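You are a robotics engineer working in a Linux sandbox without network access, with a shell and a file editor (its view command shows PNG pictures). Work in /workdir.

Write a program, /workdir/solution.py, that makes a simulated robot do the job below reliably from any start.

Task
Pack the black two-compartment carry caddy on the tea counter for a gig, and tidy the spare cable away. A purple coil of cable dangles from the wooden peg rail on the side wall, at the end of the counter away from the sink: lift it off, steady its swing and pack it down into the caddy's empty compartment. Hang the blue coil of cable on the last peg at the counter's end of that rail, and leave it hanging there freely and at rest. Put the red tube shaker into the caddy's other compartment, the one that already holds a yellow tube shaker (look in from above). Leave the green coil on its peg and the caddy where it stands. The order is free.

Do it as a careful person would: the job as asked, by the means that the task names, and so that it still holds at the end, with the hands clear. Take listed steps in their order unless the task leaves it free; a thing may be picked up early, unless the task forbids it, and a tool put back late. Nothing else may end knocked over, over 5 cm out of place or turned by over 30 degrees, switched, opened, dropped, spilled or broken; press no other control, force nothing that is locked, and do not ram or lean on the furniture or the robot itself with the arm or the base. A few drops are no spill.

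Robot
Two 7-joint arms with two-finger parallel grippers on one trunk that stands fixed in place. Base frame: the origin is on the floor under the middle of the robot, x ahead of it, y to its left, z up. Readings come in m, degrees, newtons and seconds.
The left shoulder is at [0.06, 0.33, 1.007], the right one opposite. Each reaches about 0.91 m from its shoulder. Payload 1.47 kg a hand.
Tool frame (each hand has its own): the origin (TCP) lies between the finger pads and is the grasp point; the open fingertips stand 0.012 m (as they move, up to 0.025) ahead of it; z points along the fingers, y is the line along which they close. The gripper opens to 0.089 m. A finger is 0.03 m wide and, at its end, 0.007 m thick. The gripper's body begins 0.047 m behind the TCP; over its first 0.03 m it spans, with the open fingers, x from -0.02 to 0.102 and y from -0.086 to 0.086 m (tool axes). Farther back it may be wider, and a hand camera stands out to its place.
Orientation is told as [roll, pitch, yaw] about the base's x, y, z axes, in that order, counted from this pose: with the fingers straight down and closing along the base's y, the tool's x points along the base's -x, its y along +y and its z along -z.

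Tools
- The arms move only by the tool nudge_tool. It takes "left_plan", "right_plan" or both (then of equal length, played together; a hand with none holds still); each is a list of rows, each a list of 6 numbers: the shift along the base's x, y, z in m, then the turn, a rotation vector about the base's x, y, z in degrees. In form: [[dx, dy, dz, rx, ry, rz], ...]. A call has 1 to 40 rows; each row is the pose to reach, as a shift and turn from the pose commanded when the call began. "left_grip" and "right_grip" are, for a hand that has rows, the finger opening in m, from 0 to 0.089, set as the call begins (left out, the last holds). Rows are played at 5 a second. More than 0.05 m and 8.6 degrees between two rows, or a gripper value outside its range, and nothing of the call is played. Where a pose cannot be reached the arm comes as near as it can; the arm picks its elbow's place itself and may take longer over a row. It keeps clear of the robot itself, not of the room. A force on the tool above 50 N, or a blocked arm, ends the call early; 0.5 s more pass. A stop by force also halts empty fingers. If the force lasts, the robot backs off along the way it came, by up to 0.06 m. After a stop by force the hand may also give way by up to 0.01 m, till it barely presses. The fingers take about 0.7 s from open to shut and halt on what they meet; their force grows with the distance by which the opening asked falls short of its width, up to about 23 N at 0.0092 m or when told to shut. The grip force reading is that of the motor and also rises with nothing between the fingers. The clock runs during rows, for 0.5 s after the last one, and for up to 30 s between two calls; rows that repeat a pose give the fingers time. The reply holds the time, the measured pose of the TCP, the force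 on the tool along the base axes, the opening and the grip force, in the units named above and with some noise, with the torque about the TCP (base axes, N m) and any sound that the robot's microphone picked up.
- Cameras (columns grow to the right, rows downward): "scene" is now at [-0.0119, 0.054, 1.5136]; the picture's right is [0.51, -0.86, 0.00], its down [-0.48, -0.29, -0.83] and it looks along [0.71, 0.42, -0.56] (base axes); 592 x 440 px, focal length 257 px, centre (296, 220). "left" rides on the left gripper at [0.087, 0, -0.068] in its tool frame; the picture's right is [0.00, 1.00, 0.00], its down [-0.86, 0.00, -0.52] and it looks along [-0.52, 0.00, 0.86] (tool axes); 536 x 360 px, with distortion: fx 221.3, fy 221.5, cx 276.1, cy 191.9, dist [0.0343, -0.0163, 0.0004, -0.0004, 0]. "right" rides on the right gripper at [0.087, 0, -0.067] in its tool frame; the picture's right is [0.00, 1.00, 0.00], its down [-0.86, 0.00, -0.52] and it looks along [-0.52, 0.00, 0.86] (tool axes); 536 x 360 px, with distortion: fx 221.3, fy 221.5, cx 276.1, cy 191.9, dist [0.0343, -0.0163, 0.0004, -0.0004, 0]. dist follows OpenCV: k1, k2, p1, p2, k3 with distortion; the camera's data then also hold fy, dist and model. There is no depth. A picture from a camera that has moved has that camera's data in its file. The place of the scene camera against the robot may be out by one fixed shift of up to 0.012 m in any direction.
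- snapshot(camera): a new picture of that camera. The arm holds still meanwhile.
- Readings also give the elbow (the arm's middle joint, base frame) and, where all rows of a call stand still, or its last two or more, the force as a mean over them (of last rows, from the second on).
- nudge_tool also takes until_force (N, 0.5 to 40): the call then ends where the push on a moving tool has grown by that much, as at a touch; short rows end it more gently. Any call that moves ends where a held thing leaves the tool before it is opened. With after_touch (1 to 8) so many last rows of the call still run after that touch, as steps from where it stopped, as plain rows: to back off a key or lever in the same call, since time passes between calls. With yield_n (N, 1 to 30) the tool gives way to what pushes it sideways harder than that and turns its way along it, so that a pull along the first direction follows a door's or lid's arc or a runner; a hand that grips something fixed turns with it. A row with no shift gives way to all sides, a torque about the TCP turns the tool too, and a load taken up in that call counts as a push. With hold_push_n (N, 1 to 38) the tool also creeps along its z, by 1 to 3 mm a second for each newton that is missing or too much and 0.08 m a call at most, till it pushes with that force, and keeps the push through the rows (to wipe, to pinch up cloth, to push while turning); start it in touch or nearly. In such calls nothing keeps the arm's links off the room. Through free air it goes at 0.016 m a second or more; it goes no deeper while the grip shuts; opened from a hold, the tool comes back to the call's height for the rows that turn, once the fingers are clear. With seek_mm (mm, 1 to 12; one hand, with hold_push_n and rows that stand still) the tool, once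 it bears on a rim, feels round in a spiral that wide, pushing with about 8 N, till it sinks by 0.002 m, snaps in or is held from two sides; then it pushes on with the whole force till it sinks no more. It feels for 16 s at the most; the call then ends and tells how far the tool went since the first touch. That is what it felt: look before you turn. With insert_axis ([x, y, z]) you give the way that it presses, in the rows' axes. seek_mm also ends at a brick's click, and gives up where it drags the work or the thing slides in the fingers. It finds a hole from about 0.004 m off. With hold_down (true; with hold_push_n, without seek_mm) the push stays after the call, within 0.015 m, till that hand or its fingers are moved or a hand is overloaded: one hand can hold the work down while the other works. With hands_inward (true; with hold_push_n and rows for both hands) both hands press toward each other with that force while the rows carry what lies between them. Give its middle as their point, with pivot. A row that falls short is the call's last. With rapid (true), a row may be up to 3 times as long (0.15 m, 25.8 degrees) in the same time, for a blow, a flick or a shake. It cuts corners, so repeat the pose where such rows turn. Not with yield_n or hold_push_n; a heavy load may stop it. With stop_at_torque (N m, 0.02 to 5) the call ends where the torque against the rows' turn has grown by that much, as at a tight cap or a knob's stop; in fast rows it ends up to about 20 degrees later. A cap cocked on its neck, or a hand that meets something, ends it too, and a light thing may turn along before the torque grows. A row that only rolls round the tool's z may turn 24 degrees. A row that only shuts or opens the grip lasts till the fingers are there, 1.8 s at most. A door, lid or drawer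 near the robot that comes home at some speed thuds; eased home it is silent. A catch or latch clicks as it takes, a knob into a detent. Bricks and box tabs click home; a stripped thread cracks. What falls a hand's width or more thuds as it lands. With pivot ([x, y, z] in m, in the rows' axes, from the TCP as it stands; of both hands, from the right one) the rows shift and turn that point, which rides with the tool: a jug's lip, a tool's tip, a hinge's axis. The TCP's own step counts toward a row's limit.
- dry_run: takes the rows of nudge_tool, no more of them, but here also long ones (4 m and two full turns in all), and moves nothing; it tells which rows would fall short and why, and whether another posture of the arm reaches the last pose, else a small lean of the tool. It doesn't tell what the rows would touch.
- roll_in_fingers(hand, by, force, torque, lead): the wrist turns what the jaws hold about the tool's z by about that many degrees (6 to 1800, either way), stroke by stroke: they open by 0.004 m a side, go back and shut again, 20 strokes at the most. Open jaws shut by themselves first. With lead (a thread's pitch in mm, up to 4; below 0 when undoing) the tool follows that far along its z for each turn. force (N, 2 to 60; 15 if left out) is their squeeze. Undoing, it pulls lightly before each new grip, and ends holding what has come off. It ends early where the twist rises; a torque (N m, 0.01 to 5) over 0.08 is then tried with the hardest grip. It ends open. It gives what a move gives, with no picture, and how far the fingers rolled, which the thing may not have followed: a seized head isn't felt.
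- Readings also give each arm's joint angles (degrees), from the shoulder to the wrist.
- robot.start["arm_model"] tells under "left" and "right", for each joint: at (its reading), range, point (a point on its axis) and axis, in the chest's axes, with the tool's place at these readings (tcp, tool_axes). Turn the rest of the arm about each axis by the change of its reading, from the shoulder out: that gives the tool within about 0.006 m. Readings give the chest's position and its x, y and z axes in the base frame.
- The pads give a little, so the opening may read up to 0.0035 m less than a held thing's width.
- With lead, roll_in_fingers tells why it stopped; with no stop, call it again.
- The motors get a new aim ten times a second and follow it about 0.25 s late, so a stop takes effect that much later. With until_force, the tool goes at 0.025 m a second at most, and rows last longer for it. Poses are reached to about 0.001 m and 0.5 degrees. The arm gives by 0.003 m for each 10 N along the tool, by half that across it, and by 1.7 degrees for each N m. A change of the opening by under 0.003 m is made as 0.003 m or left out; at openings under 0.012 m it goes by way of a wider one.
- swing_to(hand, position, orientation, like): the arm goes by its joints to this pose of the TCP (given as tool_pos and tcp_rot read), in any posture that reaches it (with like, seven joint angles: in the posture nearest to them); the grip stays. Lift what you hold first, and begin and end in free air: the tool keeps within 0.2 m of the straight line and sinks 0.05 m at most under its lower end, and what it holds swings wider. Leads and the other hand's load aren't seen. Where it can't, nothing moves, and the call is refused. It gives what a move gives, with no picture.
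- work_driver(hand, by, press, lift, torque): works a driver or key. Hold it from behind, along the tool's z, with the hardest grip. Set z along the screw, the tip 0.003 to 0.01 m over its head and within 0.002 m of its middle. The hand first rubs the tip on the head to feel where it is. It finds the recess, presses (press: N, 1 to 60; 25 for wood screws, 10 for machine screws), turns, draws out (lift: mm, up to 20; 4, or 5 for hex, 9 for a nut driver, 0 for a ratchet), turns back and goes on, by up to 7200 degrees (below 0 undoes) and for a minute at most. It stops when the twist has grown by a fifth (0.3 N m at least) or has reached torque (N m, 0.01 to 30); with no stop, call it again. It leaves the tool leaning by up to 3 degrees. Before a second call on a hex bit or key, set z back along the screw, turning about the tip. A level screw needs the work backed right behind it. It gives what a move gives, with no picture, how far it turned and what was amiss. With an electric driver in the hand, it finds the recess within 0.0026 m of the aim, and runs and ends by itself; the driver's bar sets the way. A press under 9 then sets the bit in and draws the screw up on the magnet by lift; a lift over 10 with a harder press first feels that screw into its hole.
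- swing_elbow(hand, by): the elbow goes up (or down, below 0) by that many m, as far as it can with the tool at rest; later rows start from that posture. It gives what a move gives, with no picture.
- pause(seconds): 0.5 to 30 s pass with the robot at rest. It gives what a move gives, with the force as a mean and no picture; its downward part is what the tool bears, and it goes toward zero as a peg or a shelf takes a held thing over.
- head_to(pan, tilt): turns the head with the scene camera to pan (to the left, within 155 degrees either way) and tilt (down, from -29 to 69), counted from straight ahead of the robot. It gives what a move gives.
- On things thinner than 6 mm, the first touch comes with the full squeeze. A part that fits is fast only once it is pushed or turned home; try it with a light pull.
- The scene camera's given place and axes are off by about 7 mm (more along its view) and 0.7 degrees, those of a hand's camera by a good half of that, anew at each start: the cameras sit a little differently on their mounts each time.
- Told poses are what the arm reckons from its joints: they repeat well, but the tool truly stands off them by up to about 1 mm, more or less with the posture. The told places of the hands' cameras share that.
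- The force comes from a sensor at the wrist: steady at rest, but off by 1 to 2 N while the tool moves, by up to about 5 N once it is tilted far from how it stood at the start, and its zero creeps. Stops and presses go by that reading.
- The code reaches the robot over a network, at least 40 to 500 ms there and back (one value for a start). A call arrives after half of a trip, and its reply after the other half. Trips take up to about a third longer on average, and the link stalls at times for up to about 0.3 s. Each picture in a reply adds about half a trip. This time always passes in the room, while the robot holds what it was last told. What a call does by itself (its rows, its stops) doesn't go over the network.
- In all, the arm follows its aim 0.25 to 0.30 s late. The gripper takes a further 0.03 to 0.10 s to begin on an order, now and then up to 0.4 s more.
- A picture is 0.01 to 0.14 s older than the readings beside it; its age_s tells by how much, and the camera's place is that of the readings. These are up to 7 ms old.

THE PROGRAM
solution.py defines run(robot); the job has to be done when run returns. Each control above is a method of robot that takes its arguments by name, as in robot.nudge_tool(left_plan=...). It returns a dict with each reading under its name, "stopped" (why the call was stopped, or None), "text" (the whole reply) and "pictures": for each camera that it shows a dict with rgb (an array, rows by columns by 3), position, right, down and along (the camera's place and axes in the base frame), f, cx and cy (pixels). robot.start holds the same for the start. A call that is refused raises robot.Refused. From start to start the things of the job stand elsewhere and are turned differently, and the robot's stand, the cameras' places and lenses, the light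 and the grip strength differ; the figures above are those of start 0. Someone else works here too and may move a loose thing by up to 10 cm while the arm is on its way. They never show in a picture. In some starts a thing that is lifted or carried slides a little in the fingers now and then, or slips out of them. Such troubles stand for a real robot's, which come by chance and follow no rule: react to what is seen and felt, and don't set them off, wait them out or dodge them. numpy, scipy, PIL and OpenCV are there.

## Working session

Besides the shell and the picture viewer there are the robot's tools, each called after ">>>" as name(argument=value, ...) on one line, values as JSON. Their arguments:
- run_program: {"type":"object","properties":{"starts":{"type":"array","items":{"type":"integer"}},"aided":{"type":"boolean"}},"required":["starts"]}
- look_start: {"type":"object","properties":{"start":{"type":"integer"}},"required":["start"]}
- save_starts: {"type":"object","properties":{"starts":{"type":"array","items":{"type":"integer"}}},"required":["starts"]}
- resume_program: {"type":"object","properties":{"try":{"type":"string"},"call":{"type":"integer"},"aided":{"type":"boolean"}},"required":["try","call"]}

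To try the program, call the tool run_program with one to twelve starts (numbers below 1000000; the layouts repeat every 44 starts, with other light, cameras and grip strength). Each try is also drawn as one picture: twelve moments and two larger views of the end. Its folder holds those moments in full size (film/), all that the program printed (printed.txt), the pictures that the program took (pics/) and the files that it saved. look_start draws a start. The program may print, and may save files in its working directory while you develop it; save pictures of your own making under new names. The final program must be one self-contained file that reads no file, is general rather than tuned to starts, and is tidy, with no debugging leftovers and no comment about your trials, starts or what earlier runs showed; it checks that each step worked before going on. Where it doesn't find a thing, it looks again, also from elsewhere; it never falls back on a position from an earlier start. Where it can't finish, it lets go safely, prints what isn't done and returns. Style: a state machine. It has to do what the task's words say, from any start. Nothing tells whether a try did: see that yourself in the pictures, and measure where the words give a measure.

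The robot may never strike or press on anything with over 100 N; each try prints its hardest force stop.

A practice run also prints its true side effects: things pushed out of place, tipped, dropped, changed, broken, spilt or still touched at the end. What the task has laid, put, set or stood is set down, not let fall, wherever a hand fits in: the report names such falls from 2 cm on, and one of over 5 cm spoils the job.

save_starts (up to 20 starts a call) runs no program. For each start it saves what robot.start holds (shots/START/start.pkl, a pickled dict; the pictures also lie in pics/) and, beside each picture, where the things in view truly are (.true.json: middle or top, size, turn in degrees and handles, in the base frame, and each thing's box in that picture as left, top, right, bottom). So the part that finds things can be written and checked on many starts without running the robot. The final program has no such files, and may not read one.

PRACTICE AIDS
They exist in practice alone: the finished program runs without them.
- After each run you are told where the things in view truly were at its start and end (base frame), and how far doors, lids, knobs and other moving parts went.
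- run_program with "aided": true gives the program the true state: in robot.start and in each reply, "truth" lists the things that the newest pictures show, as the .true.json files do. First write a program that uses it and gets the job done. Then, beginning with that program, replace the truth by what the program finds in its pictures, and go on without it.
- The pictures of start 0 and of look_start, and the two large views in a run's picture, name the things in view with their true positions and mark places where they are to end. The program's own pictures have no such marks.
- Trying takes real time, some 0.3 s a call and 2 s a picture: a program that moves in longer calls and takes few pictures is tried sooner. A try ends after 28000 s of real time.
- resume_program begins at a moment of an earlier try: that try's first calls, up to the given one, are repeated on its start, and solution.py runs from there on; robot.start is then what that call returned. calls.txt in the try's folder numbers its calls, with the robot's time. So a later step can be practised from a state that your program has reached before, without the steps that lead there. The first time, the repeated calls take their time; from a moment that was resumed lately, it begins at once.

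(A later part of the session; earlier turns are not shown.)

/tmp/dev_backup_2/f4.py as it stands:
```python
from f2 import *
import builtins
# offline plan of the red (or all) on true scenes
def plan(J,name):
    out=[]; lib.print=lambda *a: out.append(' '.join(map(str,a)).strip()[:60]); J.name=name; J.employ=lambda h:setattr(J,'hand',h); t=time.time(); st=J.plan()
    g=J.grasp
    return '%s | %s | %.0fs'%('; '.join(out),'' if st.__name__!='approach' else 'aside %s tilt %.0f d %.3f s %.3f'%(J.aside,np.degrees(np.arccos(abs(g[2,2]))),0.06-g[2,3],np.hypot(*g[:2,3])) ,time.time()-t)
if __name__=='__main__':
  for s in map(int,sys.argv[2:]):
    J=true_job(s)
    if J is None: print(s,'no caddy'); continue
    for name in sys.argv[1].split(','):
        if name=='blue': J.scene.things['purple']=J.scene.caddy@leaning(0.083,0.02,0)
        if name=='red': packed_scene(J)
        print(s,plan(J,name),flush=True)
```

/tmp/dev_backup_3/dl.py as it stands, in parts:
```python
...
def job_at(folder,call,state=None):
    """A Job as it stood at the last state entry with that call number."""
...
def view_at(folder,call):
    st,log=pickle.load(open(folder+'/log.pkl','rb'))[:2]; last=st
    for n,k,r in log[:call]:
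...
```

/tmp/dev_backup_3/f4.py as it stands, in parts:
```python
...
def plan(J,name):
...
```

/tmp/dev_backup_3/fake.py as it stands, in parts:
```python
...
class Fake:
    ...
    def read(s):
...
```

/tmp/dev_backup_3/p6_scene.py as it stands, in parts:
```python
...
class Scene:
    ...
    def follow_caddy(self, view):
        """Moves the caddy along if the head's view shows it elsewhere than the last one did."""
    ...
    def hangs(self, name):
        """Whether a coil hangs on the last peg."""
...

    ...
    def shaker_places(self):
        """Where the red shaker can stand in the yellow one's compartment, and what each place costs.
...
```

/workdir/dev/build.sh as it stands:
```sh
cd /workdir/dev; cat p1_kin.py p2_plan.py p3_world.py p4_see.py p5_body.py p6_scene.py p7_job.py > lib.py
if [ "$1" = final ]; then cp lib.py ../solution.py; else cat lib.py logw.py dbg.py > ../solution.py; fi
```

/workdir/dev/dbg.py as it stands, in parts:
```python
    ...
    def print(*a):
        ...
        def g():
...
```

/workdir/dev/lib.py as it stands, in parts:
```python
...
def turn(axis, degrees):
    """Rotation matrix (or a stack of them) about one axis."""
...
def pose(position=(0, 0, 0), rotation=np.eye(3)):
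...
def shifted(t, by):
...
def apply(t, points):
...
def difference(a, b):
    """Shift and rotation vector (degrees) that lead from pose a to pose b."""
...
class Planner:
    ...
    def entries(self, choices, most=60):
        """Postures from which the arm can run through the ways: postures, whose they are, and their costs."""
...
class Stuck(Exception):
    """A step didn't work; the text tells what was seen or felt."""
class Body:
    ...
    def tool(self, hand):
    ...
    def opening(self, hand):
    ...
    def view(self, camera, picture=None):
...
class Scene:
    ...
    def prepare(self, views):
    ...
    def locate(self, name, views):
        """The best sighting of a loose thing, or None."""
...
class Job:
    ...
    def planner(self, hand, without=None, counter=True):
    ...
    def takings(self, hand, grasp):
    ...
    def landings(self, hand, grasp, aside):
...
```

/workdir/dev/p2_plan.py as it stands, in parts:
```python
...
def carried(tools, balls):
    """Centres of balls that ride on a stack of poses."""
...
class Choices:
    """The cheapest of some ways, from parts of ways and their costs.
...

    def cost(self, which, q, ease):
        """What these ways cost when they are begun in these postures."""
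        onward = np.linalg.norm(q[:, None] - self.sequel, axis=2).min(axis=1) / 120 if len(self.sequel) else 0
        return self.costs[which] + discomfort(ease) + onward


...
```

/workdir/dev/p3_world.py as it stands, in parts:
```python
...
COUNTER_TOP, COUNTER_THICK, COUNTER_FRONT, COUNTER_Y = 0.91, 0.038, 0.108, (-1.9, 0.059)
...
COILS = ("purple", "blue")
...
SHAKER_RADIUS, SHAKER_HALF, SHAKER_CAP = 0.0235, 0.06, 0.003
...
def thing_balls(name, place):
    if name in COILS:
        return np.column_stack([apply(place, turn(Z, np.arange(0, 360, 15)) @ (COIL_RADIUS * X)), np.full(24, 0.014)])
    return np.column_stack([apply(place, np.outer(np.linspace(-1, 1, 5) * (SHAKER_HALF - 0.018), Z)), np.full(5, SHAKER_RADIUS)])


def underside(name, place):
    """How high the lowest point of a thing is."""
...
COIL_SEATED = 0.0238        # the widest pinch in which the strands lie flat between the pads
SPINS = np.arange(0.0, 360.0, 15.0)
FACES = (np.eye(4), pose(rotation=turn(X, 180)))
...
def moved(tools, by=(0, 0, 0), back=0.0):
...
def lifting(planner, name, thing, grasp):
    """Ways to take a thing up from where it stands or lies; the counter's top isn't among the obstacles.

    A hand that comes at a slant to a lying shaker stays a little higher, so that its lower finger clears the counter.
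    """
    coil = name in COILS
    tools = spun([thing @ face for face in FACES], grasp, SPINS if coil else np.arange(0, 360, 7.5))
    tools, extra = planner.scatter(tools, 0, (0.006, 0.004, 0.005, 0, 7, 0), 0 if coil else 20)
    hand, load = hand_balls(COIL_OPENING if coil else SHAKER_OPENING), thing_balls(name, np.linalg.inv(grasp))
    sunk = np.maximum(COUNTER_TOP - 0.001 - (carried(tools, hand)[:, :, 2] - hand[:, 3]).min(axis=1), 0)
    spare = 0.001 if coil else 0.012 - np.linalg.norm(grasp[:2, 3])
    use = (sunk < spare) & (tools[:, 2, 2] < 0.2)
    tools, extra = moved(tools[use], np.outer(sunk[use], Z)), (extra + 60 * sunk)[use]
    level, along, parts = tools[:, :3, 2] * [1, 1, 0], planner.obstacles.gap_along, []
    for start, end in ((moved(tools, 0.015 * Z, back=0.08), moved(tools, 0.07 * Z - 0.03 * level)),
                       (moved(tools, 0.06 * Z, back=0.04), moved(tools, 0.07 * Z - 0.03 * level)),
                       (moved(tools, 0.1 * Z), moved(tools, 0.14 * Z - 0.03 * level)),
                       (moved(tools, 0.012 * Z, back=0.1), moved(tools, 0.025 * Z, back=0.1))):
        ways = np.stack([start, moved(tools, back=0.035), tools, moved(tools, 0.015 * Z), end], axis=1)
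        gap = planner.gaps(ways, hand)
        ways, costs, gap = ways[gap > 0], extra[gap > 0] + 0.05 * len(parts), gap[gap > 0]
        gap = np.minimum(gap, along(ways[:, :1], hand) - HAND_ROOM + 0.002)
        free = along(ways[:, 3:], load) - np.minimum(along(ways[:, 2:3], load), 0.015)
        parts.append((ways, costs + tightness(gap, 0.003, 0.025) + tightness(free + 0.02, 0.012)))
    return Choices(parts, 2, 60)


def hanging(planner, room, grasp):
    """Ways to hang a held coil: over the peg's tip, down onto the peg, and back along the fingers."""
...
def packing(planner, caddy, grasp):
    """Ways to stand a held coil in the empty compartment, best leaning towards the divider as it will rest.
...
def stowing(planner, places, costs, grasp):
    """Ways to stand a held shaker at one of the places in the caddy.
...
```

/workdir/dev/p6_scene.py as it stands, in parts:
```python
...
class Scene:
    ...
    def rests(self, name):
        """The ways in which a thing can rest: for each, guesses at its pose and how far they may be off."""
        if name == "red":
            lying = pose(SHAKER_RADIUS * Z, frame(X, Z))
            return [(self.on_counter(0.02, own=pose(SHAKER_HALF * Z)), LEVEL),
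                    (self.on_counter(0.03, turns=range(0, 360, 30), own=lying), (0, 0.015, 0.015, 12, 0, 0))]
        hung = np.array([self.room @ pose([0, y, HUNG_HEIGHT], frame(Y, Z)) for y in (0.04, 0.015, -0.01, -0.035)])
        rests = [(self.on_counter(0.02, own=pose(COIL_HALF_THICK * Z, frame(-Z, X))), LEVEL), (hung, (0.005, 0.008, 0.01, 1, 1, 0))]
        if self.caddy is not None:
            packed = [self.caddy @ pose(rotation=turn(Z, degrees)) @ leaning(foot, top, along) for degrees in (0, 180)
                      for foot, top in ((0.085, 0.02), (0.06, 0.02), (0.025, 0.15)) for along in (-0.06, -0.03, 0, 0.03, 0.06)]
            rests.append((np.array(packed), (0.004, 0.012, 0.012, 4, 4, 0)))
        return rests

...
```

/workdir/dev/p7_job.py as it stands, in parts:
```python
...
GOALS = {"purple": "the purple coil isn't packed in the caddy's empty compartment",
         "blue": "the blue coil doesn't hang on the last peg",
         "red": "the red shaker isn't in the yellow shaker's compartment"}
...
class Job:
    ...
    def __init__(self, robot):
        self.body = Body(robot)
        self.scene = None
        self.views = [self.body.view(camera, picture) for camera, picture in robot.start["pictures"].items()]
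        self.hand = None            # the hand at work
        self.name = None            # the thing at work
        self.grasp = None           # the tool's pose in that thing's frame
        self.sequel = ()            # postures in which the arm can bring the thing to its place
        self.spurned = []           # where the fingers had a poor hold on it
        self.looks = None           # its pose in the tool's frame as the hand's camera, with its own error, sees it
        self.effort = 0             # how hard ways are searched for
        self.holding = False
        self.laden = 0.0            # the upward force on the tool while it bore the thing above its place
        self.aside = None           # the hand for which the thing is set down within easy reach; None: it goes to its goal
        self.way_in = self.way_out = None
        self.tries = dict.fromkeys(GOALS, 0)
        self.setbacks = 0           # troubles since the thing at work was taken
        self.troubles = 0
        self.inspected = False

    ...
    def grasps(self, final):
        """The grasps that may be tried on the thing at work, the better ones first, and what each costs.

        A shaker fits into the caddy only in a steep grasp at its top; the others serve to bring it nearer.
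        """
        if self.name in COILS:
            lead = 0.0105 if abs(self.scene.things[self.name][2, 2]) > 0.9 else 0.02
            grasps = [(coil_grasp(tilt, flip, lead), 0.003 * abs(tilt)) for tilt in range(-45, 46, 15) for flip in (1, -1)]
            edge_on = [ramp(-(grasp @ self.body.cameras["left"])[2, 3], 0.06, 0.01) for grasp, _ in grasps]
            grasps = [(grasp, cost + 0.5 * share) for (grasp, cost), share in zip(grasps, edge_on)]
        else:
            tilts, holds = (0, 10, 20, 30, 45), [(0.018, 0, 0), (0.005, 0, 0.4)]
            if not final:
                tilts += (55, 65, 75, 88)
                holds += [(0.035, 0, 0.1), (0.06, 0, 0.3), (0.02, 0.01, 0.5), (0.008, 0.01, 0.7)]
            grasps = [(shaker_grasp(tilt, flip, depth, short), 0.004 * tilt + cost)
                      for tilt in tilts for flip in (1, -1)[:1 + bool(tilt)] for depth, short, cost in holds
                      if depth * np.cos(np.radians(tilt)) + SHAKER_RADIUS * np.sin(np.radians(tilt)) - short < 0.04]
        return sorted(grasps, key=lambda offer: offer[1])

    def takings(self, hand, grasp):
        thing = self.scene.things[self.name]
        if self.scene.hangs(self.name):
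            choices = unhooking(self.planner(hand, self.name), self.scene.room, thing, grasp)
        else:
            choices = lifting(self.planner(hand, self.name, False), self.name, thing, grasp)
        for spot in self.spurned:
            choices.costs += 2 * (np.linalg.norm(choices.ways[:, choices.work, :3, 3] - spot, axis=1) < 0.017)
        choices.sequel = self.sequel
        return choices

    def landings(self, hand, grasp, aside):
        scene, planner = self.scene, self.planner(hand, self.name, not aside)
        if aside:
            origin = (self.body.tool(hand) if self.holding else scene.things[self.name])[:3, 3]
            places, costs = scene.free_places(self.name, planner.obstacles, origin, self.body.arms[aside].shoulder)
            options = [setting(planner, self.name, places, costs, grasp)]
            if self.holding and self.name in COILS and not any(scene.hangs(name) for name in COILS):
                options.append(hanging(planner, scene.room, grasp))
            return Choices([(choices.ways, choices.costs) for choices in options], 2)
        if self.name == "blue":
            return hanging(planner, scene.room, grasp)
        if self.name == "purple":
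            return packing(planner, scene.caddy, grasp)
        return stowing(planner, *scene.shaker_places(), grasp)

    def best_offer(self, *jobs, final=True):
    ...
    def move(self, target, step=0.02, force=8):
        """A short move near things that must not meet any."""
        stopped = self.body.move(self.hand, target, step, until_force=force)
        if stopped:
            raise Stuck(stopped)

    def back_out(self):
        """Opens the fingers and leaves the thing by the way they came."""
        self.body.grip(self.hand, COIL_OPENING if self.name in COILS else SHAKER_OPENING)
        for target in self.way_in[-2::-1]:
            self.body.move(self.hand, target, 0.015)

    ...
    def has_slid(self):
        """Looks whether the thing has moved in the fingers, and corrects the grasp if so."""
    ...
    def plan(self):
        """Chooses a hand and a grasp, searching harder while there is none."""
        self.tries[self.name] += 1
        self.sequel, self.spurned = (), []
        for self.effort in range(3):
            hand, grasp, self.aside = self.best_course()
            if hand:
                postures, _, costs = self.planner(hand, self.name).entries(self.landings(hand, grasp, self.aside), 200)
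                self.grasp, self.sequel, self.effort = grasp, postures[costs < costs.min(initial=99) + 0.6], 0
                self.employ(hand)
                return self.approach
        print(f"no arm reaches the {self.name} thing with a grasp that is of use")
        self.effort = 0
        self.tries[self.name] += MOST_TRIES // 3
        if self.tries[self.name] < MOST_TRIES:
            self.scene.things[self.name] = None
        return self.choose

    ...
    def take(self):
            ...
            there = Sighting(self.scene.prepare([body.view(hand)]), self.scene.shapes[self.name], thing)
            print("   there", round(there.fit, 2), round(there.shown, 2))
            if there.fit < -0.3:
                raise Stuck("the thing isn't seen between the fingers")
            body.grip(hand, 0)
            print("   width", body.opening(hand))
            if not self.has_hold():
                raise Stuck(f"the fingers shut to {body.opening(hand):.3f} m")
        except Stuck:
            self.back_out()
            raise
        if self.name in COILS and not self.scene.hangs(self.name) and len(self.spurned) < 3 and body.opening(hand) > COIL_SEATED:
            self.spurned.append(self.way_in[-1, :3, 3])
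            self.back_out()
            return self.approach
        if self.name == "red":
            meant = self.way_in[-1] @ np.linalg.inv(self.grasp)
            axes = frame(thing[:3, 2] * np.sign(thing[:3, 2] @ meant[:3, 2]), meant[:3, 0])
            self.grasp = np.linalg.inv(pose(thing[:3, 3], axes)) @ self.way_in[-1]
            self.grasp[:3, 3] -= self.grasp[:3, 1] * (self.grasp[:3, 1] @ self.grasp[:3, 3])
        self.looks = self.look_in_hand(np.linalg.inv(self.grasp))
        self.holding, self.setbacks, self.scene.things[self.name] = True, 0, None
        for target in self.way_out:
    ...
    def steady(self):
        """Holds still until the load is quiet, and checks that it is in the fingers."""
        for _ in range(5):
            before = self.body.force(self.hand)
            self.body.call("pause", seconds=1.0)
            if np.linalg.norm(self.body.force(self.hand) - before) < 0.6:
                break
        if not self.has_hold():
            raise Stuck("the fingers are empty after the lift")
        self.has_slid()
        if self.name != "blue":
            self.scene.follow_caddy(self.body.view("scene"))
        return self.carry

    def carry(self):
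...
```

```bash
cp -r /workdir/dev /tmp/dev_backup_4; cd /workdir/dev; python - <<'E'
import re
def sub(f,a,b,n=1):
    s=open(f).read(); assert s.count(a)>=1,(f,a); assert n==0 or s.count(a)==n,(f,a,s.count(a)); open(f,'w').write(s.replace(a,b))
sub('p3_world.py','''    return np.column_stack([apply(place, np.outer(np.linspace(-1, 1, 5) * (SHAKER_HALF - 0.018), Z)), np.full(5, SHAKER_RADIUS)])
''','''    core = np.outer(np.linspace(-1, 1, 4) * (SHAKER_HALF - SHAKER_RADIUS), Z)
    edges = [turn(Z, degrees) @ [SHAKER_RADIUS - 0.008, 0, end * (SHAKER_HALF - 0.008)]
             for degrees in range(0, 360, 45) for end in (1, -1)]
    return np.column_stack([apply(place, [*core, *edges]), [SHAKER_RADIUS] * len(core) + [0.01] * len(edges)])
''')
sub('p3_world.py','''    sunk = np.maximum(COUNTER_TOP - 0.001 - (carried(tools, hand)[:, :, 2] - hand[:, 3]).min(axis=1), 0)
    spare = 0.001 if coil else 0.012 - np.linalg.norm(grasp[:2, 3])
''','''    least, spare = (-0.001, 0.001) if coil else (0.003, 0.014 - np.linalg.norm(grasp[:2, 3]))
    sunk = np.maximum(COUNTER_TOP + least - (carried(tools, hand)[:, :, 2] - hand[:, 3]).min(axis=1), 0)
''')
sub('p6_scene.py','''((0.085, 0.02), (0.06, 0.02), (0.025, 0.15)) for along in (-0.06, -0.03, 0, 0.03, 0.06)]''',
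'''((0.085, 0.02), (0.06, 0.02), (0.025, 0.16), (0.06, 0.148), (0.088, 0.13))
                      for along in (-0.06, -0.03, 0, 0.03, 0.06)]''')
sub('p2_plan.py','''    def cost(self, which, q, ease):''','''    def shun(self, failures):
        """Raises the cost of the ways whose fingers work at or near one of these tool poses."""
        for failure in failures:
            off = self.ways[:, self.work] - failure
            for point, reach in (([0, 0, 0, 1], 0.014), ([0, 0, -0.1, 1], 0.025)):
                self.costs += 1.2 * np.exp(-np.sum((off @ point) ** 2, axis=1) / reach ** 2)
        return self

    def cost(self, which, q, ease):''')
f='p7_job.py'
sub(f,'''        self.spurned = []           # where the fingers had a poor hold on it
''','''        self.failures = {name: [] for name in GOALS}     # tool poses in which taking or placing a thing went wrong
        self.pinches = 0            # how often the fingers had a poor hold on it
''')
sub(f,'''        for spot in self.spurned:
            choices.costs += 2 * (np.linalg.norm(choices.ways[:, choices.work, :3, 3] - spot, axis=1) < 0.017)
        choices.sequel = self.sequel
        return choices
''','''        choices.sequel = self.sequel
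        return choices.shun(self.failures[self.name])
''')
sub(f,'''            return Choices([(choices.ways, choices.costs) for choices in options], 2)
        if self.name == "blue":
            return hanging(planner, scene.room, grasp)
        if self.name == "purple":
            return packing(planner, scene.caddy, grasp)
        return stowing(planner, *scene.shaker_places(), grasp)
''','''            choices = Choices([(option.ways, option.costs) for option in options], 2)
        elif self.name == "blue":
            choices = hanging(planner, scene.room, grasp)
        elif self.name == "purple":
            choices = packing(planner, scene.caddy, grasp)
        else:
            choices = stowing(planner, *scene.shaker_places(), grasp)
        return choices.shun(self.failures[self.name])
''')
sub(f,'''        """A short move near things that must not meet any."""
        stopped = self.body.move(self.hand, target, step, until_force=force)
        if stopped:
            raise Stuck(stopped)
''','''        """A short move near things that must not meet any before its last few millimetres."""
        stopped = self.body.move(self.hand, target, step, until_force=force)
        if stopped and np.linalg.norm(difference(self.body.tool(self.hand), target)[0]) > 0.005:
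            raise Stuck(stopped)
''')
sub(f,'self.sequel, self.spurned = (), []','self.sequel, self.pinches = (), 0')
sub(f,'''        except Stuck:
            self.back_out()
            raise
        if self.name in COILS and not self.scene.hangs(self.name) and len(self.spurned) < 3 and body.opening(hand) > COIL_SEATED:
            self.spurned.append(self.way_in[-1, :3, 3])
            self.back_out()
''','''        except Stuck:
            self.back_out()
            raise
        if self.name in COILS and not self.scene.hangs(self.name) and self.pinches < 3 and body.opening(hand) > COIL_SEATED:
            self.pinches += 1
            self.back_out()
''')
sub(f,'''        """Opens the fingers and leaves the thing by the way they came."""
''','''        """Opens the fingers and leaves the thing by the way they came, to try another way."""
        self.failures[self.name].append(self.way_in[-1])
''')
sub(f,'''        except Stuck:
            for target in passed[::-1]:''','''        except Stuck:
            self.failures[self.name].append(seat)
            for target in passed[::-1]:''')
sub(f,'''        self.has_slid()
        if self.name != "blue":
            self.scene.follow_caddy(self.body.view("scene"))
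        return self.carry
''','''        if self.has_slid() and self.name == "red" and not self.setbacks and (np.abs(self.grasp[:3, 3]) > SHAKER_HELD).any():
            return self.put_back
        if self.name != "blue":
            self.scene.follow_caddy(self.body.view("scene"))
        return self.carry

    def put_back(self):
        """Returns a shaker that has nearly slid out of the fingers to where it was, so that it can be taken anew."""
        rise = (COUNTER_TOP - underside(self.name, self.way_in[-1] @ np.linalg.inv(self.grasp))) * Z
        way = moved(self.way_in, rise)
        self.way_in = np.array([self.body.tool(self.hand), shifted(way[-1], 0.015 * Z), way[-1]])
        self.way_out, self.aside = way[-2::-1], self.hand
        return self.lower
''')
sub('p3_world.py','''SPINS = np.arange''','''SHAKER_HELD = (0.018, 0.018, 0.062)     # how far from its middle the grasp point may lie while the pads hold it well
SPINS = np.arange''')
sub(f,'holds = (0, 10, 20, 30, 45), [(0.018, 0, 0), (0.005, 0, 0.4)]','holds = (0, 10, 20, 30, 45), [(0.03, 0, 0), (0.018, 0, 0.25), (0.005, 0, 0.7)]')
sub(f,'holds += [(0.035, 0, 0.1), (0.06, 0, 0.3), (0.02, 0.01, 0.5), (0.008, 0.01, 0.7)]','holds += [(0.06, 0, 0.1), (0.02, 0.01, 0.7), (0.008, 0.01, 1.0)]')
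E
sh build.sh; cat fake.py | head -60; cat f2.py | head -30
```

```text
import pickle, json, sys, numpy as np, importlib.util
from scipy.spatial.transform import Rotation
sys.path.insert(0,'/workdir')
def load(path='/workdir/solution.py'):
    sp=importlib.util.spec_from_file_location('sol',path); m=importlib.util.module_from_spec(sp); sp.loader.exec_module(m); return m
class Fake:
    class Refused(Exception): pass
    def __init__(s,S,n):
        s.S=S; s.start=pickle.load(open(f'/workdir/shots/{n}/start.pkl','rb'))
        s.start['truth']=json.load(open(f'/workdir/shots/{n}/pics/000_scene.true.json'))['things']
        st=s.start; chest=S.pose(st['chest position'],np.array(st['chest axes']).T)
        s.A={h:S.Arm(h,st['arm_model'][h],chest) for h in('left','right')}
        s.q={h:np.array(st[h+'_joint angles']) for h in s.A}; s.op={h:0.089 for h in s.A}; s.t=0
    def read(s):
        r={k:v for k,v in s.start.items() if k not in('pictures','arm_model')}
        for h,a in s.A.items():
            T=a.tool_at(s.q[h]); r[h+'_tool_pos']=list(T[:3,3]); r[h+'_tcp_rot']=list(Rotation.from_matrix(T[:3,:3]@s.S.TOOL_DOWN).as_euler('xyz',degrees=True))
            r[h+'_joint angles']=list(s.q[h]); r[h+'_opening']=s.op[h]
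        r['t']=round(s.t,1); return r
    def nudge_tool(s,**k):
        for h,a in s.A.items():
            if h+'_plan' in k:
                T=a.tool_at(s.q[h]); prev=np.zeros(6)
                for row in k[h+'_plan']:
                    row=np.array(row); assert np.linalg.norm((row-prev)[:3])<=0.05 and np.linalg.norm((row-prev)[3:])<=8.6,row-prev; prev=row
                    s.q[h]=a.follow(s.q[h],s.S.pose(T[:3,3]+row[:3],Rotation.from_rotvec(row[3:],degrees=True).as_matrix()@T[:3,:3]))[0][0]; s.t+=0.2
                s.op[h]=k.get(h+'_grip',s.op[h])
        s.t+=0.7; return s.read()
    def swing_elbow(s,hand,by):
        a=s.A[hand]; q=s.q[hand][None]; L=a.links(q); T=L[:,7]; z0=a.elbow(L)[0,2]
        for _ in range(200):
            L=a.links(q); z=a.elbow(L)[0,2]
            if abs(z-z0)>abs(by)-0.003: break
            f=np.linalg.svd(a.jacobian(L))[2][:,-1]
            c=[a.follow(q+sg*1.0*f,T,2)[0] for sg in(1,-1)]; zz=[np.sign(by)*(a.elbow(a.links(x))[0,2]-z) for x in c]
            i=int(np.argmax(zz))
            if zz[i]<1e-4 or a.slack(c[i])[0]<3: break
            q=c[i]
        s.q[hand]=q[0]; s.t+=2; return s.read()
    def pause(s,seconds): s.t+=seconds; return s.read()
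    def head_to(s,pan,tilt): return s.read()
    def snapshot(s,camera): return {'pictures':s.start['pictures'],'truth':[]}
if __name__=='__main__':
    S=load(); S.run(Fake(S,int(sys.argv[1])))
from f1 import *
def packed_scene(J):
    J.scene.things['purple']=J.scene.caddy@leaning(0.083,0.02,0); J.scene.things['blue']=J.scene.room@pose([0,0.03,1.3],frame(Y,Z))
if __name__=='__main__':
  for s in map(int,sys.argv[1:]):
    J=true_job(s); packed_scene(J); R=np.linalg.inv(J.scene.room)
    print(s,{k:apply(R,v[:3,3])[:2] for k,v in dict(caddy=J.scene.caddy,mach=J.scene.machine,ket=J.scene.kettle,red=J.scene.things['red']).items()})
    for h in HANDS:
        r=sample_red(J,h,40000)
        c=sorted([x for x in r if x[3]>30],key=lambda x:-x[0]); done=[]
        for x in c:
            if all(abs(x[4][1]-y[1])>12 or abs(x[4][4]-y[4])>0.006 for y in done) and len(done)<4: done.append(x[4]); print('  ',h,'hand %.3f arm %.3f elbow %.0f'%x[1:4],x[4])
```

```bash
cd /workdir/dev; cat > g2.py <<'E'
from dl import *
def show(J):
    t=time.time(); J.employ=lambda h:setattr(J,'hand',h); st=J.plan(); g=J.grasp
    print(st.__name__,J.hand,J.aside,'tilt %.0f d %.3f s %.3f'%(np.degrees(np.arccos(abs(g[2,2]))),0.06-g[2,3],np.hypot(*g[:2,3])),'%.0fs'%(time.time()-t))
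J,log=job_at('../runs/019_start93',37,'release'); v=view_at('../runs/019_start93',42); J.scene.prepare([v]); s=J.scene.locate('purple',[v]); print(s.pose[:3,3],s.fit,s.shown)
J,log=job_at('../runs/019_start34',86,'plan'); show(J)
for k in range(3):
    c=J.takings(J.hand,J.grasp); q,o,cost=J.planner(J.hand,'red').entries(c); w=c.ways[o[np.argmin(cost)]]; print(cost.min(),w[2,:3,3],w[2,:3,2],w[2,:3,1]); J.failures['red'].append(w[2])
J,log=job_at('../runs/019_start38',127,'plan'); show(J); C=np.linalg.inv(J.scene.caddy)
for k in range(3):
    c=J.landings(J.hand,J.grasp,None); q,o,cost=J.planner(J.hand,'red').entries(c); w=c.ways[o[np.argmin(cost)]]; T=C@w@np.linalg.inv(J.grasp); print(cost.min(),T[3,:3,3],T[0,:3,2]); J.failures['red'].append(w[3])
E
python g2.py; (timeout 500 python f4.py red 12 4 5 14 28 > /tmp/f4a.txt 2>&1 &) ; timeout 500 python f4.py red 0 1 2 3 7 10 15 16 > /tmp/f4b.txt 2>&1; sleep 15; cat /tmp/f4a.txt /tmp/f4b.txt
```

```text
[ 0.759 -0.051  1.002] 0.2746247497454496 0.6919956019599468
   plan red None inf 0
   detour 2.42 0.67 left left
approach left left tilt 55 d 0.030 s 0.000 29s
1.6344488239554757 [0.743 0.276 0.939] [ 0.196  0.55  -0.812] [ 0.979 -0.156  0.131]
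3.792617990395862 [0.743 0.276 0.944] [ 0.299  0.533 -0.791] [ 0.954 -0.152  0.259]
6.1127112647468 [0.743 0.276 0.939] [ 0.196  0.55  -0.812] [ 0.979 -0.156  0.131]
   plan red left 2.43 0
approach left None tilt 20 d 0.005 s 0.000 32s
1.6482641306184518 [0.08  0.126 0.064] [-0.204  0.042  0.978]
3.6851567405754273 [0.065 0.126 0.092] [-0.203  0.043  0.978]
4.171311360167351 [0.08  0.126 0.064] [-0.204  0.042  0.978]
12 plan red None inf 0; detour 2.47 5.55 right left | aside left tilt 55 d 0.002 s 0.008 | 26s
4 plan red None inf 0; detour 0.59 2.54 right right | aside right tilt 75 d 0.017 s 0.010 | 24s
5 plan red left 1.6 0 | aside None tilt 45 d 0.030 s 0.000 | 8s
14 plan red None inf 0; detour 2.22 1.83 left left | aside left tilt 45 d 0.030 s 0.000 | 45s
28 plan red right 1.85 0 | aside None tilt 30 d 0.030 s 0.000 | 15s
0 plan red left 1.63 0 | aside None tilt 10 d 0.030 s 0.000 | 33s
1 plan red right 2.25 0; detour 0.65 0.8 right right | aside None tilt 45 d 0.005 s 0.000 | 17s
2 plan red left 2.22 0 | aside None tilt 10 d 0.030 s 0.000 | 78s
3 plan red right 1.19 0 | aside None tilt 30 d 0.018 s 0.000 | 20s
7 plan red right 1.06 0 | aside None tilt 30 d 0.018 s 0.000 | 18s
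10 plan red left 5.76 0; detour 2.92 0.64 left left | aside left tilt 30 d 0.030 s 0.000 | 19s
15 plan red left 2.22 0 | aside None tilt 10 d 0.030 s 0.000 | 69s
16 plan red right 1.02 0 | aside None tilt 20 d 0.030 s 0.000 | 14s
```

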